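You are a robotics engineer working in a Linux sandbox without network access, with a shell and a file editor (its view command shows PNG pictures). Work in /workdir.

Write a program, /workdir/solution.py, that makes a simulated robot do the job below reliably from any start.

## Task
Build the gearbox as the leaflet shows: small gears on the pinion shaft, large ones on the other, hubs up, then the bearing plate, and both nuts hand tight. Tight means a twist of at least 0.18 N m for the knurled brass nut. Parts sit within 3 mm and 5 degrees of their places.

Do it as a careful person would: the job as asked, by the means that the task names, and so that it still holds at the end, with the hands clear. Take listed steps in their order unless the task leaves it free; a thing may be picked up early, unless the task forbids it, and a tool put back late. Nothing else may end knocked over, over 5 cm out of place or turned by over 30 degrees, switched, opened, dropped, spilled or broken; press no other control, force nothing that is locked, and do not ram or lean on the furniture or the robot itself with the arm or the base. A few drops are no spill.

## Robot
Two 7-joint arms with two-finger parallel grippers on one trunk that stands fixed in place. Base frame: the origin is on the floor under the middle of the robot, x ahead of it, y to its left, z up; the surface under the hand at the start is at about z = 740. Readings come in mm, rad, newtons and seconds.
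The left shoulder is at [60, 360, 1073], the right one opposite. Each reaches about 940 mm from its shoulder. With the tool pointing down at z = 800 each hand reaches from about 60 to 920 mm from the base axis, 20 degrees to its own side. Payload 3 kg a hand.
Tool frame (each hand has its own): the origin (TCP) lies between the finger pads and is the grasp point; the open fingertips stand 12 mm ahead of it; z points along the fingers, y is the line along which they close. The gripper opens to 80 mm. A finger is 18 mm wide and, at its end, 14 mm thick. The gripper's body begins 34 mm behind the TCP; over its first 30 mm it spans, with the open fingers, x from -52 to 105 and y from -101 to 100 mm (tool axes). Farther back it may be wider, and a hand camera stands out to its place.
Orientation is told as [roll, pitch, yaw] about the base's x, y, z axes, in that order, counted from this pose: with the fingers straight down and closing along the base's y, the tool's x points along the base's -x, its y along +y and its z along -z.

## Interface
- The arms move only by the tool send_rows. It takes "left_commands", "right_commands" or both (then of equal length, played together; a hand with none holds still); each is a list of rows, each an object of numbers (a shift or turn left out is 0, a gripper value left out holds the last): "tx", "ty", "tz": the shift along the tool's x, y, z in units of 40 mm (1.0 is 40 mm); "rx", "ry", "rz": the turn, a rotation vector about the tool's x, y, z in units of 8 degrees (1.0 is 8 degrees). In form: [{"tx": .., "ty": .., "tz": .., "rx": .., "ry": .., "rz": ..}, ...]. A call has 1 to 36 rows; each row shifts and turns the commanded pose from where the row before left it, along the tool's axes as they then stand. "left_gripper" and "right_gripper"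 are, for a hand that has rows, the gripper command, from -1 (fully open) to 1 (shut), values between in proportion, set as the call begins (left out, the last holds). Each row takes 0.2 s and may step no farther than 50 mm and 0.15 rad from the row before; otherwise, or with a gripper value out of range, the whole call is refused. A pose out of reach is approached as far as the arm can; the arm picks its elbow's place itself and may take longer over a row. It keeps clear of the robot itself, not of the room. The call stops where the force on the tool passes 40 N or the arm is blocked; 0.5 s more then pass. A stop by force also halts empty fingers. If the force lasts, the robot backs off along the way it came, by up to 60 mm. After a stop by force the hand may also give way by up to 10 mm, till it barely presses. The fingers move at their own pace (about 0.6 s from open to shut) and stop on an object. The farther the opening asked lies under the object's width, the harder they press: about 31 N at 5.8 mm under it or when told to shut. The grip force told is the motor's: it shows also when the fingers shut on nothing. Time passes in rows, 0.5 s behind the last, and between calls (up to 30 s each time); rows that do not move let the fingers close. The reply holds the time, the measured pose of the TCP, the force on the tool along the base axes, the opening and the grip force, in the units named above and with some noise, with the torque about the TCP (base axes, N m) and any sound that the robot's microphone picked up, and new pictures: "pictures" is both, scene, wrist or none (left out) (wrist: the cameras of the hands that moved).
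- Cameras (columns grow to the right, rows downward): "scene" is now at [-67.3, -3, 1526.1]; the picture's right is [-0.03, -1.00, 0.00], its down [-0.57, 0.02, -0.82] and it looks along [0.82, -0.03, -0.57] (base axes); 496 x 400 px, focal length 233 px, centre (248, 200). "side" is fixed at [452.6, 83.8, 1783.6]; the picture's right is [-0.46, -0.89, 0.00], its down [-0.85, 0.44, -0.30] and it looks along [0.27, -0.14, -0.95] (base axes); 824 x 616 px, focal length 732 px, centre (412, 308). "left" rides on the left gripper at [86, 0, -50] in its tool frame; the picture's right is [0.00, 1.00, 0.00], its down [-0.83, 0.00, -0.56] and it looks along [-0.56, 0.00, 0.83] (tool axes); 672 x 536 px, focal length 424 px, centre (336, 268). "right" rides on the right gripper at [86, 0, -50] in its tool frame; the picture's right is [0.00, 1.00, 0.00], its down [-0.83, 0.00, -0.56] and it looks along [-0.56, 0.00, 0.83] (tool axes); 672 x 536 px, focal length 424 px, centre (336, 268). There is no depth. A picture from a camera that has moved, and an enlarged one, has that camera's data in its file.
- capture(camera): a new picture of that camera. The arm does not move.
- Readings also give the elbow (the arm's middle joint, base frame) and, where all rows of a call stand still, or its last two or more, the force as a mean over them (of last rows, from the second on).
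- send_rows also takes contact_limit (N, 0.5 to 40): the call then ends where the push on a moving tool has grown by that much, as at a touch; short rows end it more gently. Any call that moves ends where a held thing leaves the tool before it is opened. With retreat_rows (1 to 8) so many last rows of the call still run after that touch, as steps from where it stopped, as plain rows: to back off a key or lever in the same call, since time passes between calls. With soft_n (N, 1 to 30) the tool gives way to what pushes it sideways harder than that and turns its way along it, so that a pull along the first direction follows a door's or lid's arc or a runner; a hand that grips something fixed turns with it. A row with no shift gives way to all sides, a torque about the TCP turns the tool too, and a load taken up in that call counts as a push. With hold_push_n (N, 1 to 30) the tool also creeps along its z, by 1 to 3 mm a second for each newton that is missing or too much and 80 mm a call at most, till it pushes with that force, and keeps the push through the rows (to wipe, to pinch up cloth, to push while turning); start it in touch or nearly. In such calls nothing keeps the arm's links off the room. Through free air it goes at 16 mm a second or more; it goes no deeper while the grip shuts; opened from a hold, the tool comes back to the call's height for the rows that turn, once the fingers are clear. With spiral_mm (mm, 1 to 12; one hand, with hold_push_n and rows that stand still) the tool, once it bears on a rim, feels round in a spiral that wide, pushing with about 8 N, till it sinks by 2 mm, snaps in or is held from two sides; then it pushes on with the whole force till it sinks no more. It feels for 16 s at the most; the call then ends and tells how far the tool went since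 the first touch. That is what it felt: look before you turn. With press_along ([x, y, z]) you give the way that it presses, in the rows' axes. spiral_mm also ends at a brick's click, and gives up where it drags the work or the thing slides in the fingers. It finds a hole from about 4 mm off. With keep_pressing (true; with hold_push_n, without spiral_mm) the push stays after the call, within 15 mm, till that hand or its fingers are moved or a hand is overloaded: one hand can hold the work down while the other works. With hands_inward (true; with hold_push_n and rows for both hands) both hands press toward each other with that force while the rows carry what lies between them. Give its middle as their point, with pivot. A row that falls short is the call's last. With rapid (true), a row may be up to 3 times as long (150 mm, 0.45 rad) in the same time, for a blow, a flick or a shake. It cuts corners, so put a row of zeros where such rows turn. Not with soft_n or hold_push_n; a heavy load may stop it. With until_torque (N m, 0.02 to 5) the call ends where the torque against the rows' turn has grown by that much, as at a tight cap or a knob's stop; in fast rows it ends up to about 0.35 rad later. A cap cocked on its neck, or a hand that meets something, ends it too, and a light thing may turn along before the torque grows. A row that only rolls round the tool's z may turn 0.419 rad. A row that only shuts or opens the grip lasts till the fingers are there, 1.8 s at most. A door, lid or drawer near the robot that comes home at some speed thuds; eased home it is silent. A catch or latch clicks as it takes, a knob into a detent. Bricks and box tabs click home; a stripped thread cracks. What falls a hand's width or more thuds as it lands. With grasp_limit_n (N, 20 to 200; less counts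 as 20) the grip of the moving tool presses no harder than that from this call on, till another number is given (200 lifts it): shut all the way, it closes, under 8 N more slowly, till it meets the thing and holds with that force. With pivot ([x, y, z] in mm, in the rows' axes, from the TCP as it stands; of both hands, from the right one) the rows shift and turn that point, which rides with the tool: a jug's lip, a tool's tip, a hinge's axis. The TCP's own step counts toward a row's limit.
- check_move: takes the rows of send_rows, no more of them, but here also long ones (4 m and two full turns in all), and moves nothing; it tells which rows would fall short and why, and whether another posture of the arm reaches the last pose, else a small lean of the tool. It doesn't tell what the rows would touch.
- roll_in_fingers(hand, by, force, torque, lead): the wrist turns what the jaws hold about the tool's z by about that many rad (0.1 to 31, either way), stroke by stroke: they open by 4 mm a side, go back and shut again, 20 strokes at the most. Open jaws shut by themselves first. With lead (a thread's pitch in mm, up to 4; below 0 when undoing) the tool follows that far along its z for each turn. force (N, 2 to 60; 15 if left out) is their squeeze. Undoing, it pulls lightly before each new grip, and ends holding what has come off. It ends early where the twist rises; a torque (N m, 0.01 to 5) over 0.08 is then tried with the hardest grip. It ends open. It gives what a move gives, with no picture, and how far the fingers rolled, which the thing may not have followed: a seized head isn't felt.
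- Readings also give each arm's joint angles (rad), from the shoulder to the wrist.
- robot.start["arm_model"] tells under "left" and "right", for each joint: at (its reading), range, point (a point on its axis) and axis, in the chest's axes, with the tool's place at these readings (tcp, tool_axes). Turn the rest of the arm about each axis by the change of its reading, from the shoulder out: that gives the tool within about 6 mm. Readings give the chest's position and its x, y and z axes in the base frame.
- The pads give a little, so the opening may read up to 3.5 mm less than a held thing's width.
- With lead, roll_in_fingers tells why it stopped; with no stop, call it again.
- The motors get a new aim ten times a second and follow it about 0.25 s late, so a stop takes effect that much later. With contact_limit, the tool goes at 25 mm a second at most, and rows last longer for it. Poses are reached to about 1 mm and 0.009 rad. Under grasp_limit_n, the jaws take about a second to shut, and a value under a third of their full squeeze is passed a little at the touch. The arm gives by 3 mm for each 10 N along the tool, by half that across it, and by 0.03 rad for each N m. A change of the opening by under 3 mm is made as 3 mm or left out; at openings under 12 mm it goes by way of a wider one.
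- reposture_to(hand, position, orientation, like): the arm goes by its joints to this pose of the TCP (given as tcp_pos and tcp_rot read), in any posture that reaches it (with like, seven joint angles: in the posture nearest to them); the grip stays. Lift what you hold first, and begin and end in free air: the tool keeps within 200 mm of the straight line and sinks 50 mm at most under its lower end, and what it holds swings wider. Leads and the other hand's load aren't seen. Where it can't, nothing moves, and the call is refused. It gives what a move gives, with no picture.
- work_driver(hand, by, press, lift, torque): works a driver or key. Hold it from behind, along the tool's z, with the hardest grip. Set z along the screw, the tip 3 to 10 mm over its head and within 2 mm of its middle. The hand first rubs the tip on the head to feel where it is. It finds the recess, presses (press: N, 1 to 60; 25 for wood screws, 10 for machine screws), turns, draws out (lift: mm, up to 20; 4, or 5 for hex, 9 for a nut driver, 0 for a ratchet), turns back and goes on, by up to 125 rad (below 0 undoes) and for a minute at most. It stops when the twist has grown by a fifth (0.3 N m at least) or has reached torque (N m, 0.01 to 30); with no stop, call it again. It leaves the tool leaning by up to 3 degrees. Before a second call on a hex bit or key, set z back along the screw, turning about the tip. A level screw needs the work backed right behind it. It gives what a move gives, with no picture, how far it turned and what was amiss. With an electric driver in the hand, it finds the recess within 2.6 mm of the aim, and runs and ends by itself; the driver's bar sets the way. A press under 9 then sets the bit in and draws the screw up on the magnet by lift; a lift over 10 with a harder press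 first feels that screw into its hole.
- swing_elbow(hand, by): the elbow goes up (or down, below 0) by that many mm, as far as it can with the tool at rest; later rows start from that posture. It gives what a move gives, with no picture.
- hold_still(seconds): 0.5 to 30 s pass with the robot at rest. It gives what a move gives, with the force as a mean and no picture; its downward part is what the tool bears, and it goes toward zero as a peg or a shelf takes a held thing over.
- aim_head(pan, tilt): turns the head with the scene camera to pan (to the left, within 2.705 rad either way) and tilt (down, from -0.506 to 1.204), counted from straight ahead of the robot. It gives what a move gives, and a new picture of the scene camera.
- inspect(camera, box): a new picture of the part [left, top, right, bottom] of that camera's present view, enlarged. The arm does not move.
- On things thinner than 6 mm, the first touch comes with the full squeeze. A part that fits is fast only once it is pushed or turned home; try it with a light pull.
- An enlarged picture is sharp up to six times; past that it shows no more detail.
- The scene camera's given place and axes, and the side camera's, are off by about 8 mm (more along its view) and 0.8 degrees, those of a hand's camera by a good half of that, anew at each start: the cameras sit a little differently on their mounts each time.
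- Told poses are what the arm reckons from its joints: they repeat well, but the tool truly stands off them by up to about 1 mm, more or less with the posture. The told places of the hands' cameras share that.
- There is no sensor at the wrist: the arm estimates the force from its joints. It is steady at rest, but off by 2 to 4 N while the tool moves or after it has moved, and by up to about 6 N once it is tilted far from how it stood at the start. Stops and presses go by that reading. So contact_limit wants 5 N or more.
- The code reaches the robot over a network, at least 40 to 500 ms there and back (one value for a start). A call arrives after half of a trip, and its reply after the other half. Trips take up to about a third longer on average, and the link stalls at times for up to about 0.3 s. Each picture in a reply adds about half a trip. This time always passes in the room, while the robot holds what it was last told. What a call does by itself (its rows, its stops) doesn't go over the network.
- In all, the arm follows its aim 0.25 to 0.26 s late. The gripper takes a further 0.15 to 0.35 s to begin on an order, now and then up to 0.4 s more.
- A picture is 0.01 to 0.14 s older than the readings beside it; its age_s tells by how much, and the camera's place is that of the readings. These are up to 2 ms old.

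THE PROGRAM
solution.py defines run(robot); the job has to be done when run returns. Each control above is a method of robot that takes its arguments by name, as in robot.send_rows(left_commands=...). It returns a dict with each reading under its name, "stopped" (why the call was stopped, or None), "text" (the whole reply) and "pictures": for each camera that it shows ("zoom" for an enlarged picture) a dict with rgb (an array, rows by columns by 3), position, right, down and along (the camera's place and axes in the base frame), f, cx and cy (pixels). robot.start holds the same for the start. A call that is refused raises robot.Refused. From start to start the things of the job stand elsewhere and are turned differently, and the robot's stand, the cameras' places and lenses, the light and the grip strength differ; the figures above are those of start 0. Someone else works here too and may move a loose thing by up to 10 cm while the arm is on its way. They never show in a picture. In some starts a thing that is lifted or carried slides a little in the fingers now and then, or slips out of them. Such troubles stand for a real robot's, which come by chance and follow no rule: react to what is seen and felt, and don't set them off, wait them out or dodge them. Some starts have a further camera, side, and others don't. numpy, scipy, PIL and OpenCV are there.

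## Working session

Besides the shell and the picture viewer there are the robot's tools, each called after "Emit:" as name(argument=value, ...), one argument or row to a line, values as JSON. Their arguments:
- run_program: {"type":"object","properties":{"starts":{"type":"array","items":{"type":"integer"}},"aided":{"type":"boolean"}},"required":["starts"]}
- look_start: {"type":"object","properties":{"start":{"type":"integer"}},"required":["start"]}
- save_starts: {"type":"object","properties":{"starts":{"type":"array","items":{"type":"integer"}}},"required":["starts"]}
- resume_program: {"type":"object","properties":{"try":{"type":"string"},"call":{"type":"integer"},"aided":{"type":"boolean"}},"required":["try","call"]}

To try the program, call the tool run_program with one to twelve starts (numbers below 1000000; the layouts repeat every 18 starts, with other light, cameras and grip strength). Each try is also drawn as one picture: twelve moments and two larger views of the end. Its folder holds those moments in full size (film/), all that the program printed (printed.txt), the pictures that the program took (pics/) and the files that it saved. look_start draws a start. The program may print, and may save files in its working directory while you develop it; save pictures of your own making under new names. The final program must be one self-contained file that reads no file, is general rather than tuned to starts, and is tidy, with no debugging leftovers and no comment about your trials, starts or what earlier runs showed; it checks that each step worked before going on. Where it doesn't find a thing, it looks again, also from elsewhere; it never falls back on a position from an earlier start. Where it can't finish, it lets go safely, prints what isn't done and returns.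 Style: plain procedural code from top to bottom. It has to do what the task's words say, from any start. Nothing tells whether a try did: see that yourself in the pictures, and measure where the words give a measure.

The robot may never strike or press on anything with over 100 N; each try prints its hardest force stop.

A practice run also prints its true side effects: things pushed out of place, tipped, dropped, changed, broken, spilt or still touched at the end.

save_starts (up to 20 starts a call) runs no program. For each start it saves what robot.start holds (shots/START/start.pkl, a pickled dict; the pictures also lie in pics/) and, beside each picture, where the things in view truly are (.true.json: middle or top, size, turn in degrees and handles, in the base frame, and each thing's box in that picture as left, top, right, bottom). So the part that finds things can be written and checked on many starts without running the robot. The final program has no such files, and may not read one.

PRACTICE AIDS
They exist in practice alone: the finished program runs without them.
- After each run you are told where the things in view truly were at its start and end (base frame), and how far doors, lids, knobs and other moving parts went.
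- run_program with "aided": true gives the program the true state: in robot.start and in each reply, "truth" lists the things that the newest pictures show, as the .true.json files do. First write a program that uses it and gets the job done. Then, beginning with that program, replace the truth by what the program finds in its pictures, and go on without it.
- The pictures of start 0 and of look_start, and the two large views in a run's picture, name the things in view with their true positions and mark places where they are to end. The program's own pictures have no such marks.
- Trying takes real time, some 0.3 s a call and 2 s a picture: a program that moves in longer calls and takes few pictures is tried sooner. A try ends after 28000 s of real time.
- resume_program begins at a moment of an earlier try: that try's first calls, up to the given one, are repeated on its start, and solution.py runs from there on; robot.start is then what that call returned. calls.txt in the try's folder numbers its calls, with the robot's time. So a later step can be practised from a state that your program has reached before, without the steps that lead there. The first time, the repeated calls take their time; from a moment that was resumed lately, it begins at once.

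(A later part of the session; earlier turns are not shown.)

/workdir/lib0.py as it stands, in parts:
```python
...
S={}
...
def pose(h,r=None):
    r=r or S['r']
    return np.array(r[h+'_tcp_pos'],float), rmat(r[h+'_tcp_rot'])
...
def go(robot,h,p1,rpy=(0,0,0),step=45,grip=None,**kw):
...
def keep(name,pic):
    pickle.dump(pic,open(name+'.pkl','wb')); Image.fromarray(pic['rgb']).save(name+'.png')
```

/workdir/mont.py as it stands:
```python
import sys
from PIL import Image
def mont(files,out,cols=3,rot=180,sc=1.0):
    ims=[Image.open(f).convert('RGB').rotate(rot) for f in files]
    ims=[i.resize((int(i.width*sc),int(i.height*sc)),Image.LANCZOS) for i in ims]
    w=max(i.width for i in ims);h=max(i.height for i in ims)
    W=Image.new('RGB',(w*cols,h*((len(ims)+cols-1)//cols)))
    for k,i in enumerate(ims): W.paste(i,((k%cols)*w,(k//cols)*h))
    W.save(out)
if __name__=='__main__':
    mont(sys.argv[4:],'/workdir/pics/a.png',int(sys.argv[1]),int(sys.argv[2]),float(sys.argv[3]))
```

View /workdir/pics/b.png

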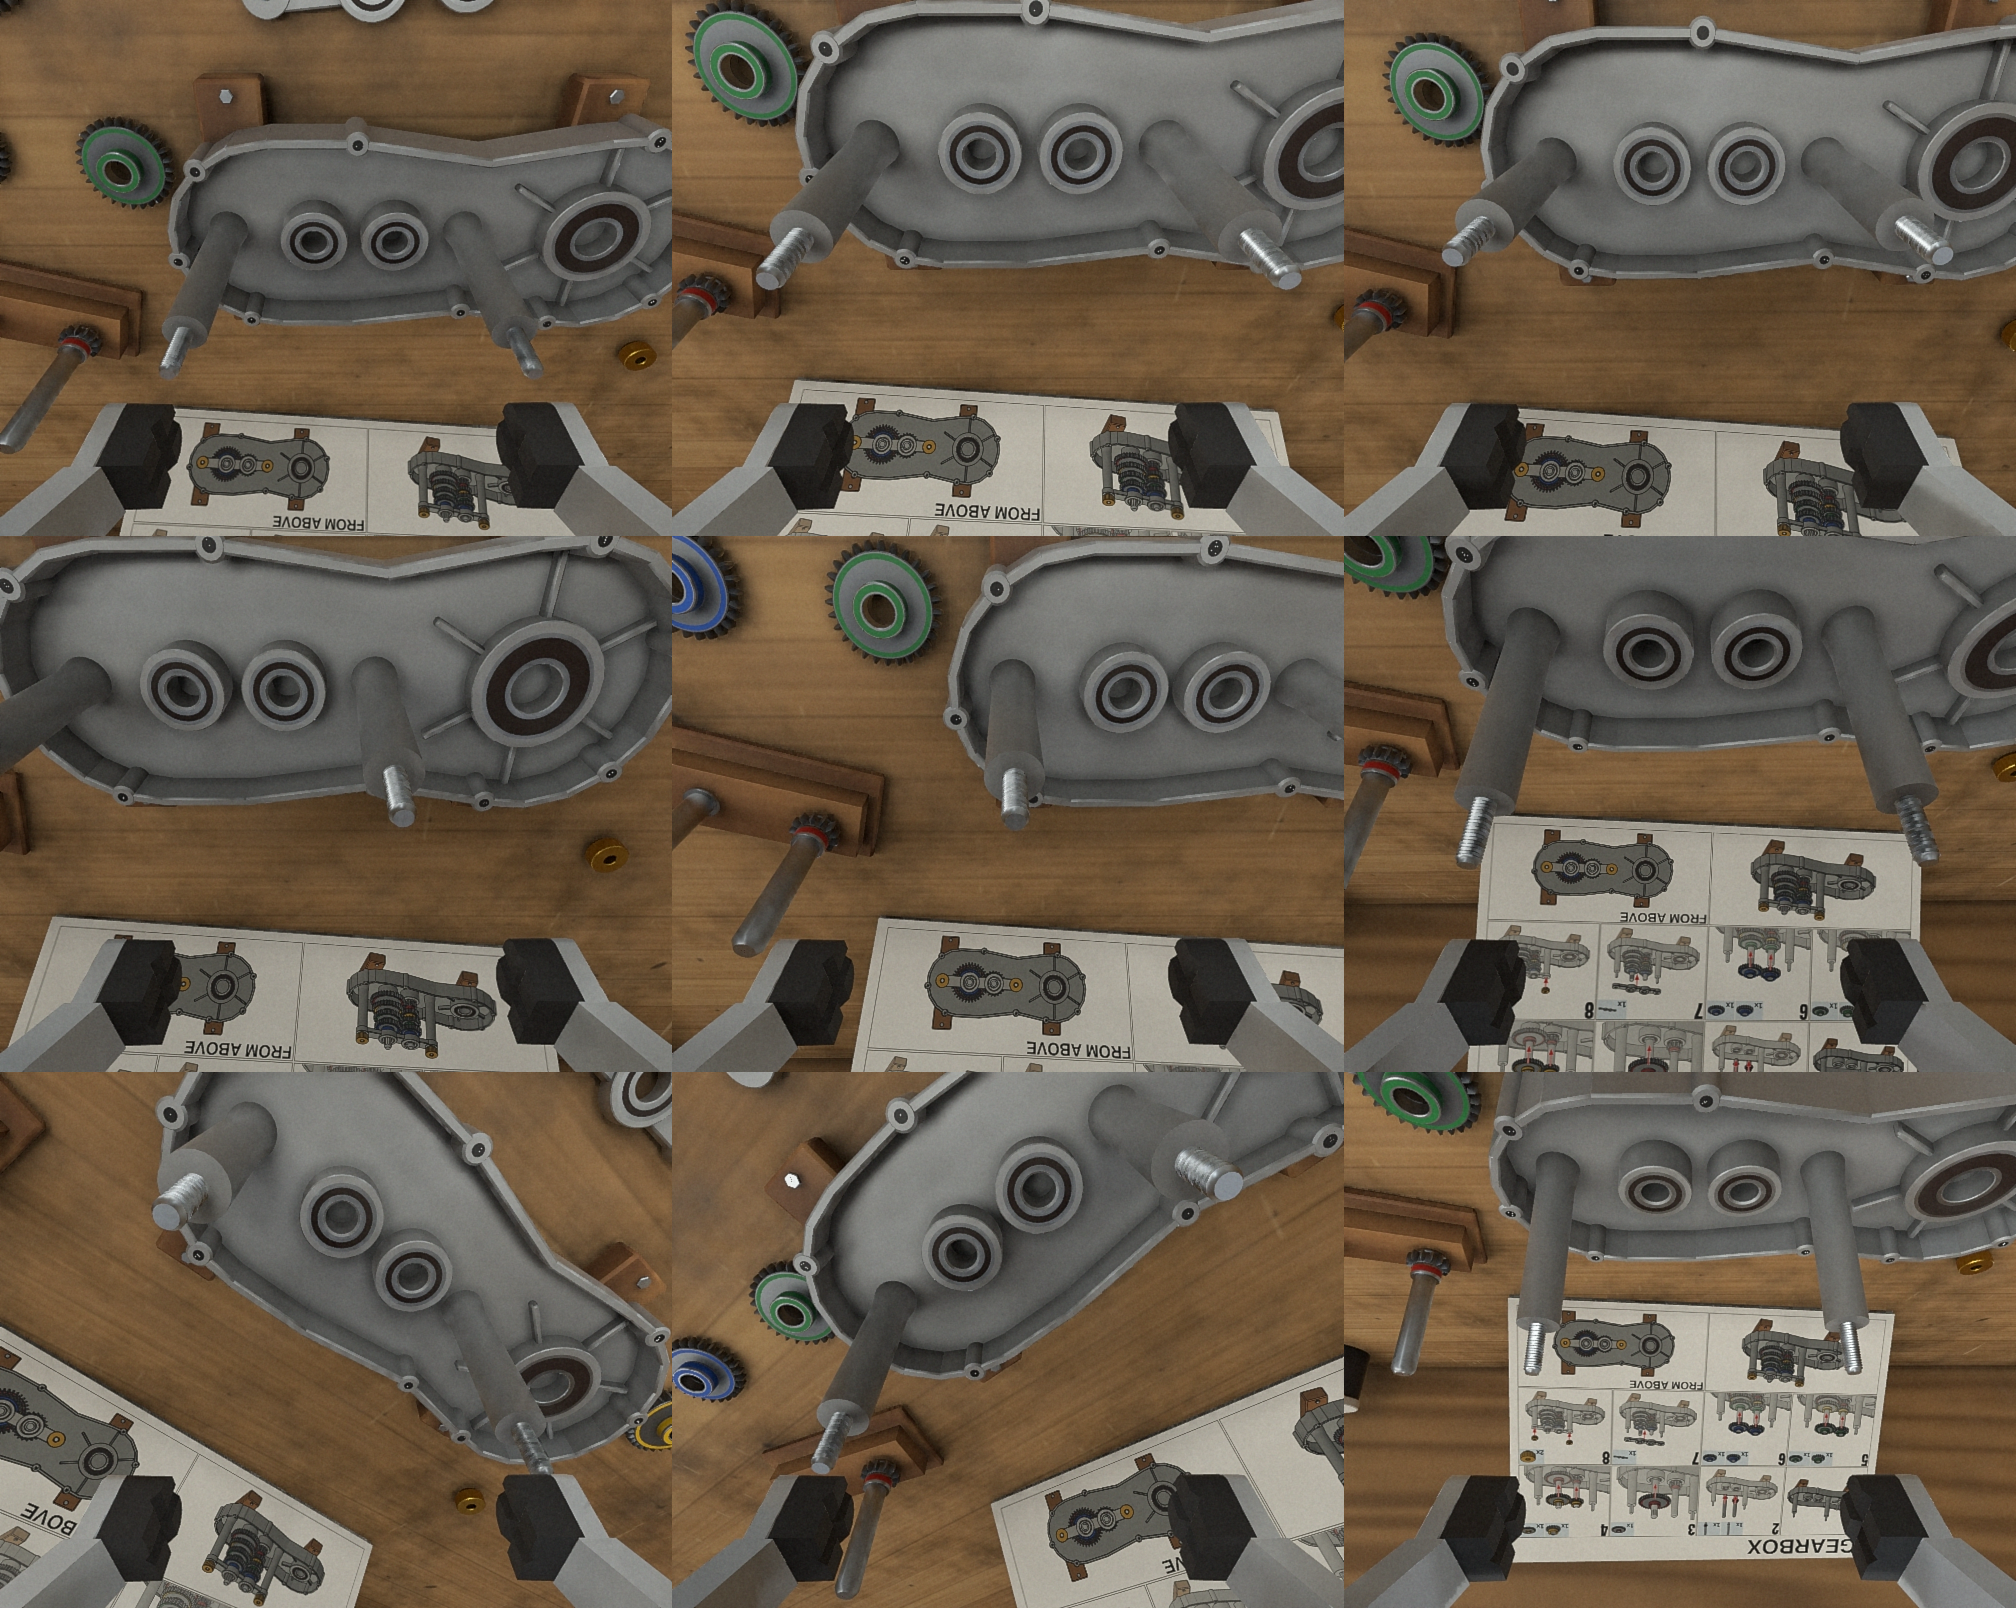

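View /workdir/pics/a.png

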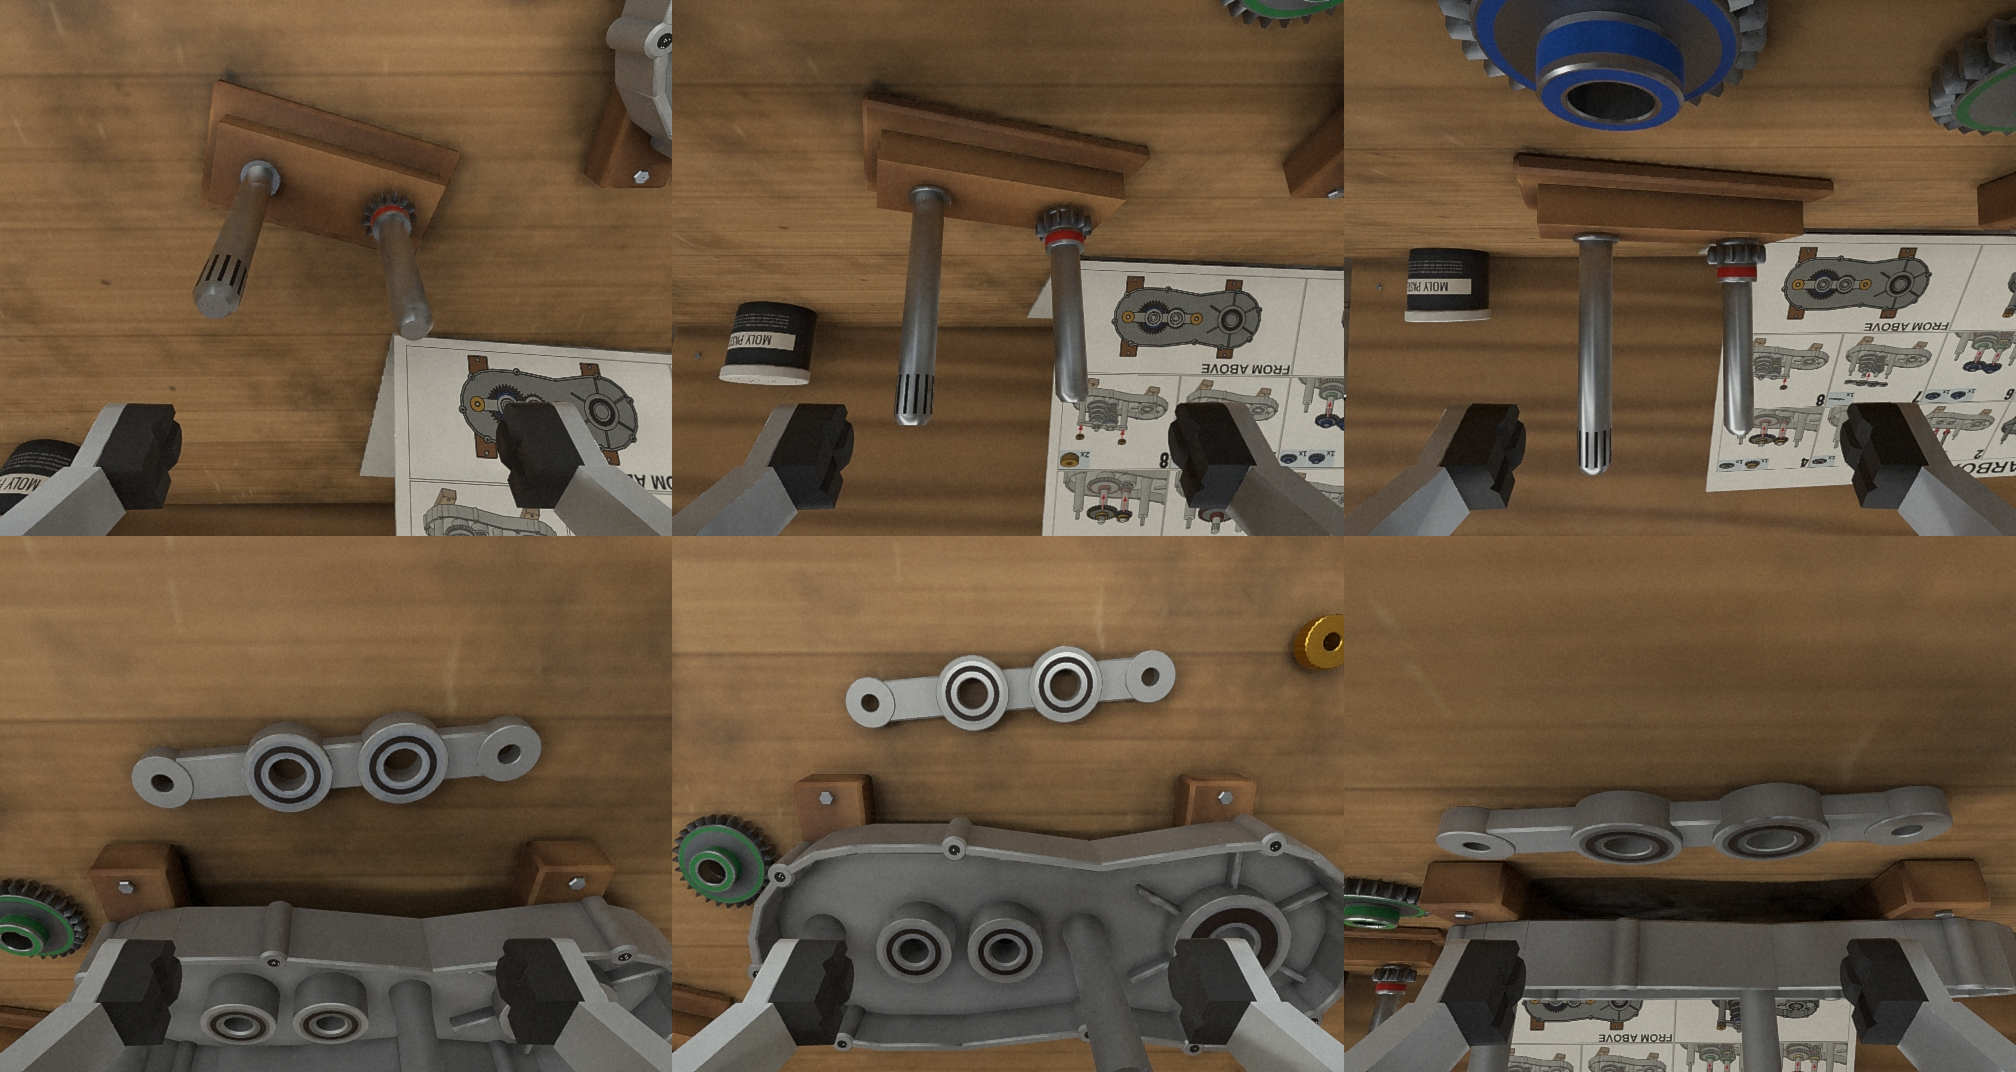

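```bash
cd /workdir; cat > geo.py <<'E'
import numpy as np, pickle, cv2
from scipy.optimize import least_squares
from scipy.spatial.transform import Rotation as Rot
from scipy import ndimage as ni
def load(f): return pickle.load(open(f,'rb'))
def cam(p,d=np.zeros(6)):
    A=np.array([p['right'],p['down'],p['along']]).T
    U,_,V=np.linalg.svd(A);A=U@V
    return p['position']+A@d[:3], A@Rot.from_rotvec(d[3:6]).as_matrix()
def proj(p,X,d=np.zeros(6)):
    c,A=cam(p,d);q=(np.asarray(X,float)-c)@A
    return np.stack([p['f']*q[...,0]/q[...,2]+p['cx'],p['f']*q[...,1]/q[...,2]+p['cy']],-1)
def back(p,uv,z,d=np.zeros(6)):
    c,A=cam(p,d);uv=np.asarray(uv,float)
    r=np.stack([(uv[...,0]-p['cx'])/p['f'],(uv[...,1]-p['cy'])/p['f'],np.ones(uv.shape[:-1])],-1)@A.T
    return c+r*((z-c[2])/r[...,2])[...,None]
def samp(img,uv):
    return ni.map_coordinates(img,[uv[...,1]-.5,uv[...,0]-.5],order=1,mode='nearest')
def rect(p,cx,cy,z,hx,hy,s=0.25,d=np.zeros(6)):
    xs=cx-np.arange(-hx,hx,s)-s/2;ys=cy-np.arange(-hy,hy,s)-s/2
    X=np.stack(list(np.meshgrid(xs,ys,indexing='ij'))+[np.full((len(xs),len(ys)),z)],-1)
    uv=(proj(p,X,d)-.5).astype(np.float32)
    return cv2.remap(p['rgb'],uv[...,0],uv[...,1],cv2.INTER_CUBIC)
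E
python3 - <<'E'
from geo import *
P=[load(f'runs/004_start0/h{k}.pkl') for k in range(9)]
for p in P[:3]+P[6:8]:
    t,R=p['tcp']; c,A=cam(p); print(R.T@(c-t), (R.T@A).round(4).tolist())
obs={0:[(313,242),(395,242),(169,372),(534,372)],1:[(981-672,153),(1081-672,153),(768-672,279),(1288-672,279)],2:[(1652-1344,166),(1746-1344,166),(1452-1344,257),(1942-1344,257)],
3:[(183,689-536),(284,689-536),None,(402,818-536)],4:[(1125-672,691-536),(1225-672,691-536),(1015-672,822-536),None],5:[(1647-1344,654-536),(1755-1344,654-536),None,None],
6:[(341,1215-1072),(414,1277-1072),(166,1217-1072),None],7:[(962-672,1252-1072),(1039-672,1188-1072),(821-672,1467-1072),(1226-672,1186-1072)],8:[(1656-1344,1192-1072),(1746-1344,1192-1072),None,None]}
# refine ring centres
def ringpts(p,c,z,r0=12.5):
    g=p['rgb'].astype(float).mean(2)
    th=np.linspace(0,2*np.pi,72,endpoint=False);rs=np.arange(9,17,.1)
    for it in range(3):
        X=np.stack([c[0]+np.outer(np.cos(th),rs),c[1]+np.outer(np.sin(th),rs),np.full((72,len(rs)),z)],-1)
        v=samp(g,proj(p,X)); w=np.clip((v.min(1,keepdims=True)+np.minimum(v[:,:15].max(1),v[:,-15:].max(1))[:,None])/2-v,0,None)>0
        rr=(w*rs).sum(1)/w.sum(1)
        a=np.linalg.lstsq(np.c_[np.cos(th),np.sin(th),np.ones(72)],rr,rcond=None)[0]
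        c=c+np.array([a[0],a[1],0])
    return proj(p,np.stack([c[0]+np.cos(th)*rr,c[1]+np.sin(th)*rr,np.full(72,z)],-1)),w.sum(1).mean()*.1
def res(x,pr=False):
    d=x[:6];X=x[6:].reshape(4,3);o=[d[:3]/50,d[3:]/.1]
    for k,l in obs.items():
        for j,uv in enumerate(l):
            if uv: o.append(proj(P[k],X[j],d)-uv)
    return np.concatenate(o)
x=least_squares(res,np.r_[np.zeros(6),780,-100,790,780,-50,790,780,-150,890,780,0,890]).x
print(x[:6],x[6:].reshape(4,3),np.std(res(x)))
X0=x[6:].reshape(4,3)
RP={(k,j):ringpts(P[k],back(P[k],obs[k][j],X0[0,2]),X0[0,2]) for k in range(9) for j in range(2)}
print([round(v[1],1) for v in RP.values()])
def res2(x):
    d=x[:6];o=[d[:3]/50,d[3:]/.1]
    for (k,j),(uv,w) in RP.items():
        q=back(P[k],uv,x[10],d); o.append(np.hypot(q[:,0]-x[6+2*j],q[:,1]-x[7+2*j])-x[11])
    return np.concatenate(o)
s=least_squares(res2,np.r_[x[:6],X0[0,:2],X0[1,:2],X0[0,2],12.5]);y=s.x
np.set_printoptions(precision=3,suppress=True)
print(y,np.std(s.fun),np.hypot(*(y[6:8]-y[8:10])))
for (k,j),(uv,w) in RP.items():
    q=back(P[k],uv,y[10],y[:6]); print(k,j,q.mean(0)[:2]-y[6+2*j:8+2*j])
np.save('d0.npy',y[:6])
E
```

```text
[ 8.62022555e+01 -2.77997148e-02 -5.09276975e+01] [[-0.0003, -0.8277, -0.5612], [1.0, 0.0003, -0.0011], [0.0011, -0.5612, 0.8277]]
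[ 8.62022555e+01 -2.77997148e-02 -5.09276975e+01] [[-0.0005, -0.8275, -0.5614], [1.0, 0.0, -0.0009], [0.0008, -0.5614, 0.8275]]
[ 86.40086276  -0.13389711 -50.98434059] [[-0.0008, -0.8282, -0.5605], [1.0, 0.0005, -0.0022], [0.0021, -0.5605, 0.8282]]
[ 86.27213857  -0.18578851 -51.07312003] [[0.0002, -0.8279, -0.5609], [1.0, 0.0002, 0.0], [0.0001, -0.5609, 0.8279]]
[ 86.06635423  -0.1505625  -51.2       ] [[-0.0008, -0.8277, -0.5612], [1.0, 0.0006, -0.0022], [0.0022, -0.5612, 0.8277]]
[ 3.95236499e-01 -1.08993420e+00 -6.58909134e+00 -1.12473580e-02
 -4.81479825e-03  1.64162516e-03] [[ 759.58870169  -94.52983618  788.89660608]
 [ 759.74548502  -46.33682364  789.01771009]
 [ 759.77633425 -147.88479276  891.02329418]
 [ 760.31976433   -2.07999779  890.19699374]] 0.8233539897667115
[np.float64(2.9), np.float64(2.9), np.float64(3.0), np.float64(3.0), np.float64(3.0), np.float64(3.0), np.float64(3.0), np.float64(3.0), np.float64(3.0), np.float64(3.0), np.float64(3.0), np.float64(3.0), np.float64(3.0), np.float64(3.0), np.float64(3.0), np.float64(3.0), np.float64(3.0), np.float64(3.0)]
[ -0.666  -2.381  -4.721  -0.008   0.      0.002 759.783 -94.259 759.761
 -46.302 788.628  12.86 ] 0.09189320504994453 47.95741184474859
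0 0 [0.013 0.199]
0 1 [-0.005  0.17 ]
1 0 [-0.061  0.046]
1 1 [-0.059  0.026]
2 0 [-0.083 -0.1  ]
2 1 [-0.053 -0.108]
3 0 [-0.059 -0.069]
3 1 [-0.036 -0.016]
4 0 [ 0.075 -0.024]
4 1 [ 0.066 -0.06 ]
5 0 [-0.004  0.172]
5 1 [-0.012  0.118]
6 0 [ 0.052 -0.07 ]
6 1 [ 0.092 -0.042]
7 0 [ 0.024 -0.124]
7 1 [ 0.015 -0.053]
8 0 [ 0.016 -0.032]
8 1 [-0.034 -0.044]
```

```bash
cd /workdir; cat > h18.py <<'E'
from geo import *
from PIL import Image
def ringk(r0,r1,s,m=2.5):
    n=int((r1+m)/s)+1;y,x=np.mgrid[-n:n+1,-n:n+1]*s;r=np.hypot(x,y)
    a=((r>=r0)&(r<=r1)).astype(np.float32);b=(((r>r1)&(r<=r1+m))|((r<r0)&(r>r0-m))).astype(np.float32)
    return b/b.sum()-a/a.sum()
ims=[]
for s in range(18):
    d=load(f'shots/{s}/start.pkl');p=d['pictures']['side']
    im=rect(p,760,-30,789,120,220,1.0);g=np.log(im.astype(np.float32).mean(2)+10)
    a=cv2.filter2D(g,-1,ringk(11.35,14.35,1));b=cv2.filter2D(g,-1,ringk(17,26,1,4))
    best=(-9,)
    for th in np.radians(np.arange(-30,30,1.)):
        u=np.array([-np.sin(th),np.cos(th)])
        sc=a+ni.shift(a,u*48,order=1)+ni.shift(ni.maximum_filter(b,9),u*168,order=1)
        i=np.unravel_index(sc.argmax(),sc.shape)
        if sc.max()>best[0]: best=(sc.max(),np.array([760+120-i[0]-.5,-30+220-i[1]-.5]),th,u)
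    c,u=best[1],best[3]
    print(s,round(best[0],2),c,round(np.degrees(best[2])),'reach R', [round(np.hypot(*(c+u*k-[60,-360]))) for k in(-54,0,48,92)],'L',[round(np.hypot(*(c+u*k-[60,360]))) for k in(-54,0,48,92)])
    ims.append(rect(p,800,-30,745,330,520,2.0))
W=np.vstack([np.hstack(ims[i*3:i*3+3]) for i in range(6)]);Image.fromarray(W).save('pics/a.png')
E
python3 h18.py
```

```text
0 1.81 [ 766.5 -101.5] 0 reach R [736, 752, 770, 789] L [875, 844, 819, 797]
1 1.87 [763.5 -91.5] 0 reach R [735, 753, 771, 790] L [866, 836, 811, 790]
2 1.73 [754.5 -92.5] -1 reach R [726, 744, 764, 783] L [859, 829, 804, 784]
3 1.81 [760.5 -95.5] -1 reach R [731, 749, 768, 787] L [865, 836, 811, 791]
4 1.7 [758.5 -93.5] 0 reach R [730, 748, 766, 785] L [863, 833, 808, 787]
5 3.35 [756.5 -90.5] 0 reach R [729, 747, 765, 785] L [860, 829, 804, 783]
6 2.12 [755.5 -92.5] 0 reach R [728, 745, 764, 783] L [860, 830, 805, 783]
7 1.98 [ 757.5 -101.5] 0 reach R [727, 744, 762, 781] L [867, 836, 811, 789]
8 2.99 [756.5 -85.5] 0 reach R [731, 749, 768, 787] L [857, 827, 802, 781]
9 3.19 [761.5 -90.5] -1 reach R [733, 751, 771, 791] L [863, 834, 810, 789]
10 2.15 [758.5 -90.5] 0 reach R [731, 749, 767, 787] L [862, 831, 806, 785]
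11 2.47 [755.5 -97.5] 0 reach R [726, 743, 762, 781] L [863, 832, 807, 786]
12 1.95 [766.5 -91.5] 0 reach R [738, 756, 774, 793] L [869, 838, 814, 793]
13 2.3 [761.5 -82.5] 0 reach R [736, 754, 773, 793] L [859, 829, 805, 784]
14 1.73 [754.5 -89.5] 0 reach R [727, 745, 764, 783] L [858, 827, 802, 781]
15 1.7 [761.5 -96.5] 0 reach R [732, 749, 768, 786] L [868, 837, 812, 791]
16 1.9 [760.5 -84.5] 0 reach R [735, 753, 772, 791] L [860, 830, 805, 784]
17 2.57 [763.5 -94.5] 0 reach R [735, 752, 770, 789] L [868, 838, 812, 791]
```

View /workdir/pics/a.png

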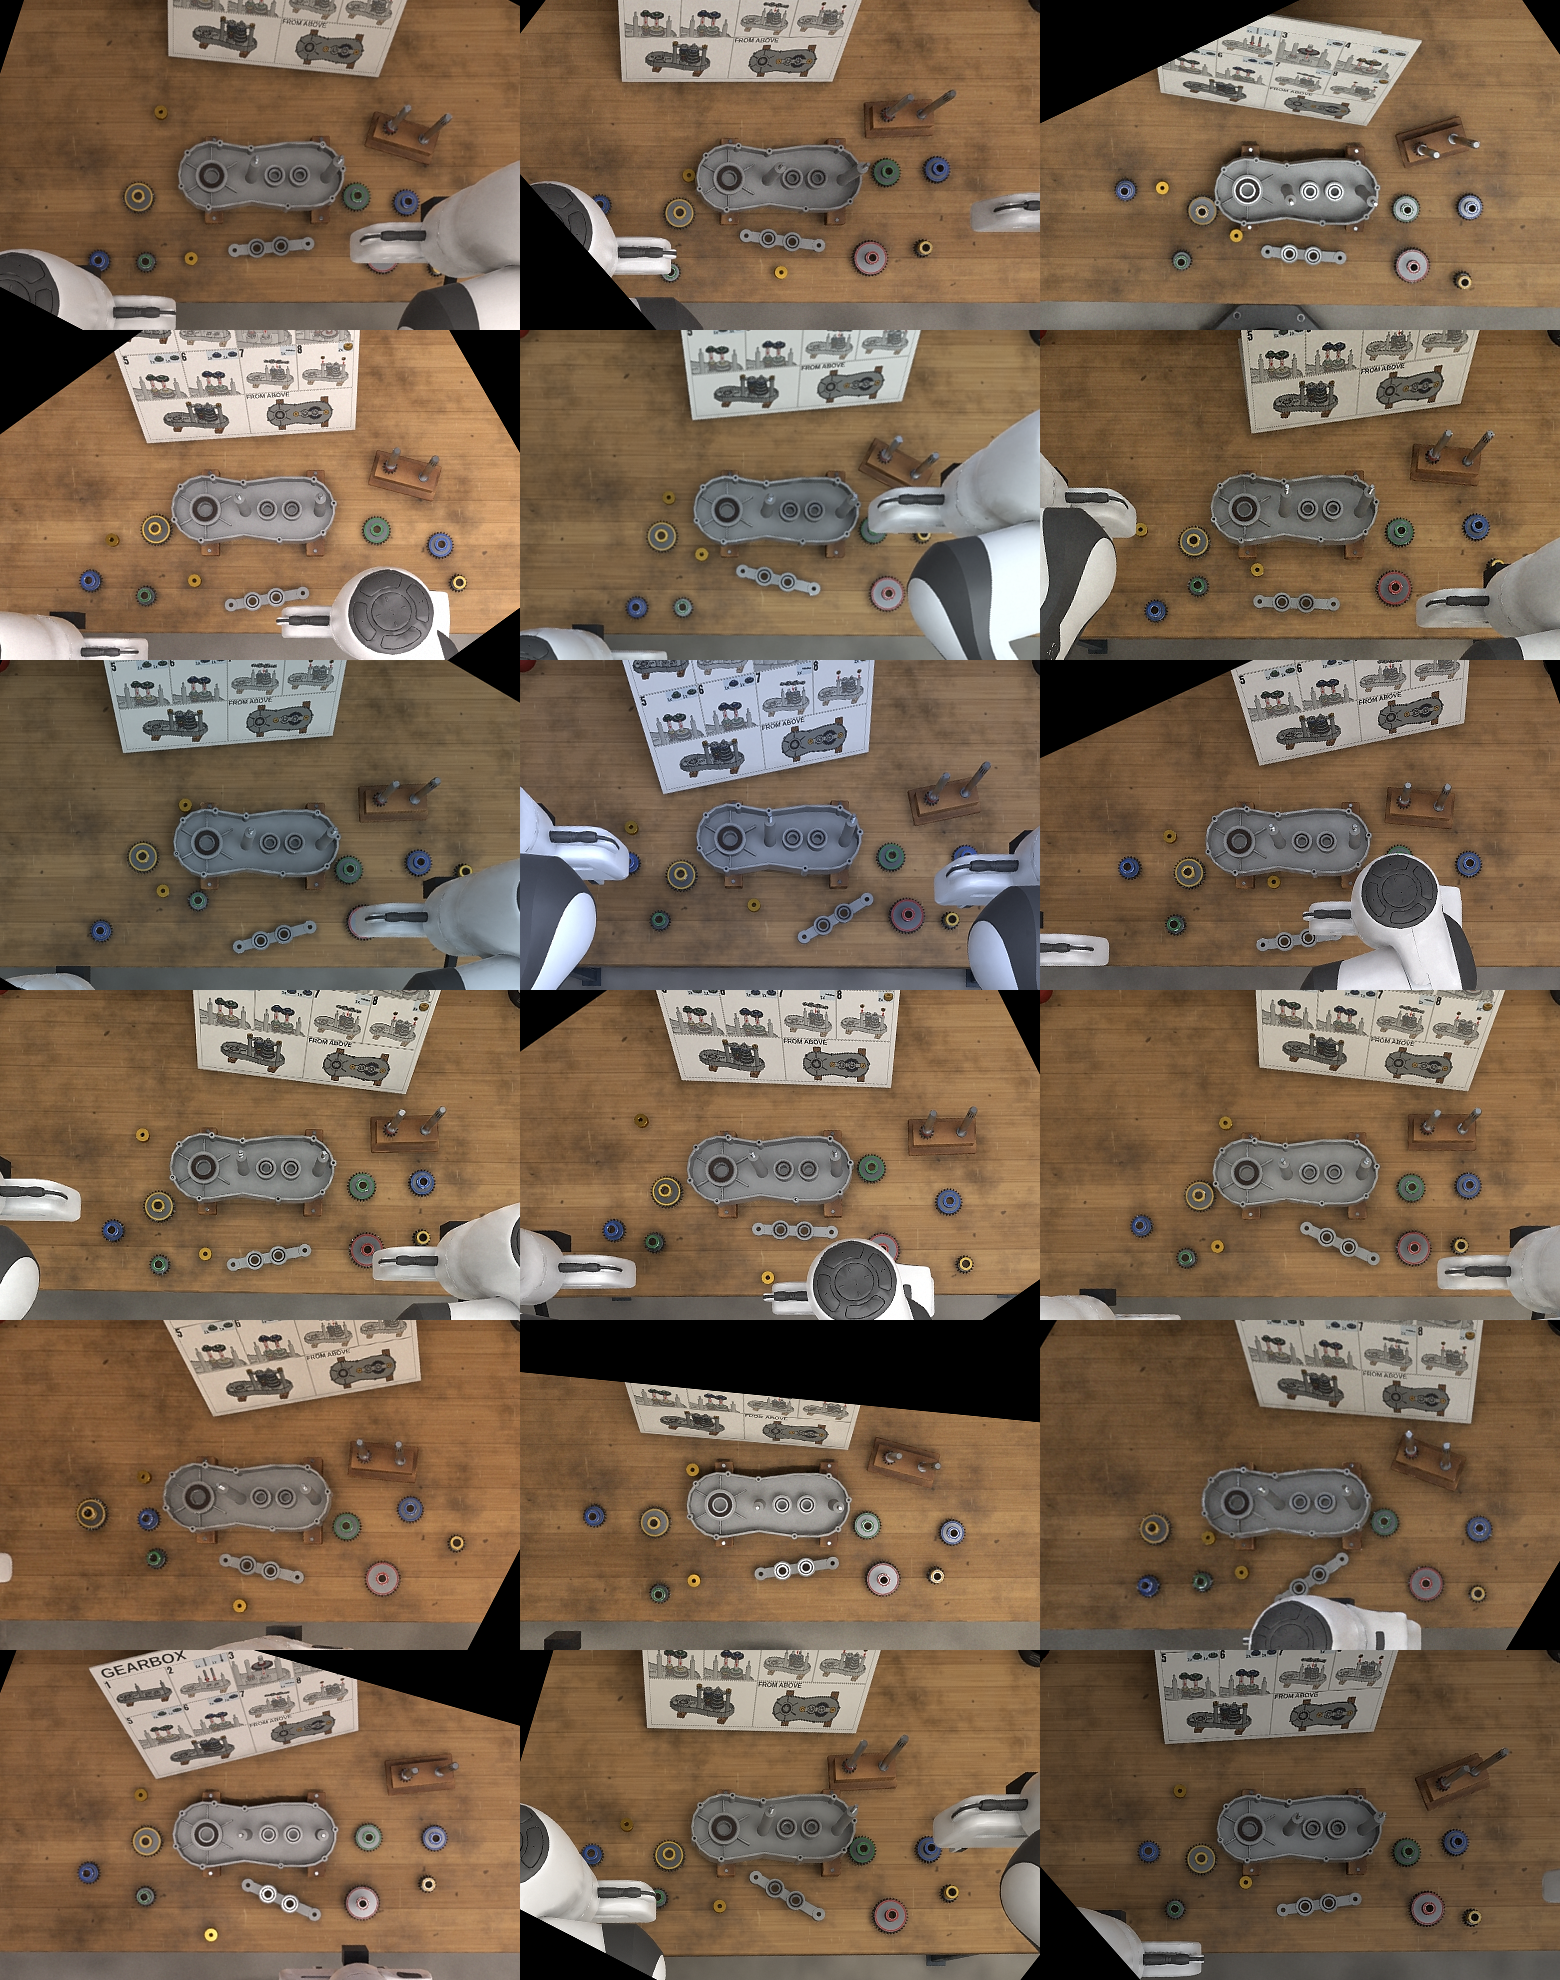

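```bash
cd /workdir; cat >> lib0.py <<'E'
def still(robot,h,n=2,**kw):
    r=robot.send_rows(**{h+'_commands':[dict(tx=0)]*n},**kw); S['r']=r
    print('  still',r[h+'_tcp_pos'],r[h+'_tcp_rot'],r[h+'_ft_force'],r[h+'_gripper_width'],r[h+'_finger_force'],r['time_s'])
    return r
def snap(robot,h,name,cam=None):
    r=still(robot,h,pictures='wrist' if cam is None else 'none')
    if cam: r=robot.capture(camera=cam)
    p=r['pictures'][cam or h]; p['tcp']=pose(cam or h); keep(name,p)
def grip(robot,h,w,**kw):
    r=robot.send_rows(**{h+'_commands':[dict(tx=0)],h+'_gripper':float(np.clip(1-w/40,-1,1))},**kw); S['r']=r
    print('  grip',w,r[h+'_tcp_pos'],r[h+'_ft_force'],r[h+'_gripper_width'],r[h+'_finger_force'],r['time_s'],r['stopped'])
    return r
def extra(r):
    return ' | '.join(l for l in r['text'].split('\n') if not l.startswith(('left','right_','time','chest','head')))
E
cat lib0.py > solution.py; cat >> solution.py <<'E'
def run(robot):
    S['r']=robot.start
    go(robot,'left',[560,150,950],(0,0,-1.57))
    go(robot,'left',[560,150,950],(0,-0.0,-1.57))
    go(robot,'left',[560,150,950],(0,-1.0,-1.57))
    grip(robot,'right',27)
    go(robot,'right',[560,-130,910],(0,0,0)); snap(robot,'left','hand0')
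    go(robot,'right',[560,-100,910],(0,0,1.57)); snap(robot,'left','hand1')
    go(robot,'right',[560,-100,910],(0,0,-1.57)); snap(robot,'left','hand2')
    go(robot,'left',[500,300,1000],(0,0,0))
    go(robot,'right',[760,-94,960],(0,0,0))
    for i in range(5): go(robot,'right',[760,-94,960],(0,0,0))
    go(robot,'right',[760,-94,930],(0,0,0))
    for i in range(3): go(robot,'right',[760,-94,930],(0,0,0))
    for i in range(6): go(robot,'right',[760+0.3*i,-94,930],(0,0,0))
    for i in range(6): go(robot,'right',[760,-94+0.3*i,930],(0,0,0))
    go(robot,'right',[760,-94,960],(0,0,0))
    grip(robot,'right',45)
    go(robot,'right',[836,-339,930],(0,-0.2,0)); go(robot,'right',[836,-339,930],(0,-0.2,0));snap(robot,'right','a0')
    go(robot,'right',[836,-339,855],(0,-0.2,0),step=20); go(robot,'right',[836,-339,855],(0,-0.2,0));snap(robot,'right','a1')
    grip(robot,'right',0);snap(robot,'right','a2')
    go(robot,'right',[836,-339,890],(0,-0.2,0),step=10)
    go(robot,'right',[800,-300,1020],(0,-0.2,0));snap(robot,'right','a3')
    go(robot,'right',[759.8,-94.2,1020],(0,-0.2,0));
    go(robot,'right',[759.8,-94.2,905],(0,-0.2,0));go(robot,'right',[759.8,-94.2,905],(0,-0.2,0));snap(robot,'right','a4')
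    r=go(robot,'right',[759.8,-94.2,870],(0,-0.2,0),step=3,contact_limit=8);print(extra(r));snap(robot,'right','a5')
E
```

```text
(no output)
```

Emit:
run_program(
  starts=[0],
)

```text
start 0: the program ran to its end; ended at 75 s after 52 calls; force stops 0; side effects: gb output is still touched; picture: runs/005_start0/film.png
truly, at the start (base frame, mm): pinion shaft middle [855.0, -272.0, 804.0], turned -106.0 degrees; splined shaft middle [836.0, -339.0, 809.0], turned -106.0 degrees; large red marked gear middle [610.0, -265.0, 749.0], turned -63.0 degrees; large yellow marked gear middle [729.0, 220.0, 749.0], turned -114.0 degrees; small yellow marked gear middle [588.0, -374.0, 749.0], turned 106.0 degrees; large green marked gear middle [729.0, -214.0, 749.0], turned -147.0 degrees; small green marked gear middle [599.0, 206.0, 749.0], turned 134.0 degrees; large blue marked gear middle [717.0, -313.0, 749.0], turned -157.0 degrees; small blue marked gear middle [602.0, 299.0, 749.0], turned 171.0 degrees; bearing plate middle [629.0, -44.0, 746.0], turned -85.0 degrees; knurled brass nut middle [606.0, 116.0, 747.0], turned -13.0 degrees; knurled brass nut middle [895.0, 175.0, 747.0], turned -5.0 degrees
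truly, at the end (base frame, mm): pinion shaft middle [855.0, -272.0, 804.0], turned -106.0 degrees; splined shaft middle [760.0, -94.0, 832.0], turned -106.0 degrees; large red marked gear middle [610.0, -265.0, 749.0], turned -63.0 degrees; large yellow marked gear middle [729.0, 220.0, 749.0], turned -114.0 degrees; small yellow marked gear middle [588.0, -374.0, 749.0], turned 106.0 degrees; large green marked gear middle [729.0, -214.0, 749.0], turned -147.0 degrees; small green marked gear middle [599.0, 206.0, 749.0], turned 134.0 degrees; large blue marked gear middle [717.0, -313.0, 749.0], turned -157.0 degrees; small blue marked gear middle [602.0, 299.0, 749.0], turned 171.0 degrees; bearing plate middle [629.0, -44.0, 746.0], turned -85.0 degrees; knurled brass nut middle [606.0, 116.0, 747.0], turned -13.0 degrees; knurled brass nut middle [895.0, 175.0, 747.0], turned -5.0 degrees; shaft block middle [845.0, -306.0, 752.0], turned -106.0 degrees; leaflet middle [1084.0, -59.0, 873.0], turned -96.0 degrees
] None t 46.0
go right [760.  -92.5 930. ] [0 0 0] -> [761.0, -92.9, 929.3] [-0.007, 0.003, 0.005] [-0.9, 0.3, -0.5] None t 46.9
go right [760 -94 960] [0 0 0] -> [759.2, -93.9, 959.7] [0.002, -0.005, 0.005] [0.3, -1.0, -0.8] None t 47.7
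  grip 45 [759.2, -93.6, 960.3] [0.2, -1.5, -0.3] 44.9 0.0 48.9 None
go right [ 836 -339  930] [ 0.  -0.2  0. ] -> [837.5, -339.3, 930.2] [0.005, -0.194, 0.007] [1.2, -1.5, 1.0] None t 50.7
go right [ 836 -339  930] [ 0.  -0.2  0. ] -> [836.1, -338.0, 928.9] [-0.007, -0.203, -0.001] [1.2, -0.6, 1.6] None t 51.6
  still [836.1, -338.0, 928.8] [-0.005, -0.203, -0.002] [1.5, -0.4, 1.5] 44.9 0.0 52.6
go right [ 836 -339  855] [ 0.  -0.2  0. ] -> [836.0, -339.4, 855.4] [0.003, -0.2, -0.003] [0.6, 0.0, 0.4] None t 54.3
go right [ 836 -339  855] [ 0.  -0.2  0. ] -> [835.8, -339.3, 855.4] [0.003, -0.2, -0.003] [1.7, -0.8, 0.2] None t 55.2
  still [835.9, -339.4, 855.4] [0.003, -0.2, -0.003] [1.8, -0.8, 0.2] 44.9 0.0 56.2
  grip 0 [835.9, -339.1, 855.2] [1.0, -1.0, 0.6] 14.7 31.2 58.4 None
  still [835.9, -339.0, 855.2] [-0.002, -0.201, 0.003] [1.0, -1.0, 0.6] 14.7 30.5 59.5
go right [ 836 -339  890] [ 0.  -0.2  0. ] -> [835.8, -339.1, 889.9] [-0.002, -0.201, 0.003] [2.1, -0.1, -0.7] None t 61.1
go right [ 800 -300 1020] [ 0.  -0.2  0. ] -> [800.9, -299.7, 1019.4] [0.005, -0.199, -0.007] [-0.5, -1.6, -2.7] None t 63.0
  still [800.7, -300.2, 1019.7] [0.004, -0.2, -0.004] [0.6, -1.2, -1.6] 14.7 30.8 64.0
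go right [ 759.8  -94.2 1020. ] [ 0.  -0.2  0. ] -> [759.8, -96.1, 1019.8] [0.002, -0.201, 0.002] [0.3, -1.2, -0.5] None t 66.6
go right [759.8 -94.2 905. ] [ 0.  -0.2  0. ] -> [759.7, -92.6, 904.6] [-0.009, -0.196, 0.002] [2.0, 1.0, -1.4] None t 68.6
go right [759.8 -94.2 905. ] [ 0.  -0.2  0. ] -> [760.0, -93.9, 905.4] [0.001, -0.197, 0.0] [0.4, -0.5, -0.3] None t 69.5
  still [760.0, -93.9, 905.0] [0.002, -0.196, 0.0] [0.5, -0.6, -0.3] 14.7 30.3 70.5
go right [759.8 -94.2 870. ] [ 0.  -0.2  0. ] -> [760.1, -93.7, 878.3] [0.002, -0.206, 0.0] [0.1, 0.7, 0.1] stopped in row 12 (right hand): the force on the tool changed by as much as was asked; the commanded pose now lies on the row's line, as far along as the tool got t 73.9
right joints allow a turn about the tool's z of: [2.094, -4.538] | stopped in row 12 (right hand): the force on the tool changed by as much as was asked; the commanded pose now lies on the row's line, as far along as the tool got
  still [760.0, -93.7, 878.3] [0.002, -0.206, 0.0] [0.2, 0.7, 0.3] 14.7 30.7 74.9
```

```bash
cd /workdir; sed -n 12,34p runs/005_start0/printed.txt | cut -c1-110; python3 mont.py 3 180 0.9 runs/005_start0/hand?.png runs/005_start0/a[245].png
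```

```text
go right [760 -94 960] [0 0 0] -> [759.6, -94.3, 960.8] [-0.005, -0.005, 0.0] [-0.6, 1.4, -0.7] None t 29.3
go right [760 -94 960] [0 0 0] -> [760.8, -94.1, 960.3] [0.003, 0.002, -0.004] [0.4, -0.2, 1.8] None t 30.1
go right [760 -94 960] [0 0 0] -> [759.6, -94.1, 958.8] [0.003, 0.002, -0.004] [-0.6, -1.6, 0.1] None t 30.9
go right [760 -94 960] [0 0 0] -> [759.5, -94.3, 960.0] [-0.007, 0.002, 0.005] [-0.3, 0.7, -0.9] None t 31.8
go right [760 -94 960] [0 0 0] -> [759.8, -94.0, 960.5] [0.002, -0.007, -0.004] [-1.0, 1.1, -0.4] None t 32.6
go right [760 -94 960] [0 0 0] -> [760.8, -93.5, 960.0] [0.003, 0.002, 0.005] [0.2, 2.1, 0.1] None t 33.4
go right [760 -94 930] [0 0 0] -> [760.0, -94.7, 930.7] [0.004, 0.002, -0.003] [0.5, 0.5, -0.2] None t 34.3
go right [760 -94 930] [0 0 0] -> [759.8, -93.8, 929.0] [-0.007, 0.003, -0.004] [1.2, 1.0, 0.3] None t 35.2
go right [760 -94 930] [0 0 0] -> [759.6, -93.6, 929.7] [0.002, -0.007, 0.005] [0.0, 0.7, 0.5] None t 36.0
go right [760 -94 930] [0 0 0] -> [760.4, -93.5, 930.5] [0.003, 0.002, 0.005] [0.8, -0.5, -0.7] None t 36.8
go right [760. -94. 930.] [0 0 0] -> [760.3, -94.6, 930.4] [-0.007, 0.003, -0.003] [0.5, 0.5, -1.1] None t 37.
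go right [760.3 -94.  930. ] [0 0 0] -> [760.3, -93.7, 929.3] [0.004, 0.002, -0.003] [0.8, 0.3, 0.5] None t 38
go right [760.6 -94.  930. ] [0 0 0] -> [760.0, -95.1, 930.0] [0.002, -0.005, -0.004] [0.1, -0.1, 1.0] None t 
go right [760.9 -94.  930. ] [0 0 0] -> [761.2, -94.0, 930.4] [-0.007, 0.003, 0.005] [2.0, 0.8, 1.0] None t 40
go right [761.2 -94.  930. ] [0 0 0] -> [761.1, -92.6, 930.2] [0.002, 0.003, 0.005] [0.1, 1.3, -0.3] None t 41
go right [761.5 -94.  930. ] [0 0 0] -> [761.6, -94.7, 929.7] [0.002, -0.007, -0.003] [0.6, 0.4, 0.6] None t 4
go right [760. -94. 930.] [0 0 0] -> [759.6, -93.9, 929.4] [0.003, 0.002, -0.003] [0.8, 1.3, 1.0] None t 42.7
go right [760.  -93.7 930. ] [0 0 0] -> [760.8, -93.8, 930.2] [0.002, 0.004, -0.003] [0.0, -0.6, 1.9] None t 4
go right [760.  -93.4 930. ] [0 0 0] -> [759.7, -93.8, 930.2] [-0.007, -0.007, 0.006] [1.2, -0.9, 0.5] None t 
go right [760.  -93.1 930. ] [0 0 0] -> [759.5, -92.8, 930.3] [0.004, 0.003, -0.004] [0.4, 0.4, -0.4] None t 4
go right [760.  -92.8 930. ] [0 0 0] -> [759.6, -92.9, 930.3] [0.002, 0.002, -0.004] [0.3, 0.4, -0.4] None t 4
go right [760.  -92.5 930. ] [0 0 0] -> [761.0, -92.9, 929.3] [-0.007, 0.003, 0.005] [-0.9, 0.3, -0.5] None t 
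go right [760 -94 960] [0 0 0] -> [759.2, -93.9, 959.7] [0.002, -0.005, 0.005] [0.3, -1.0, -0.8] None t 47.7
```

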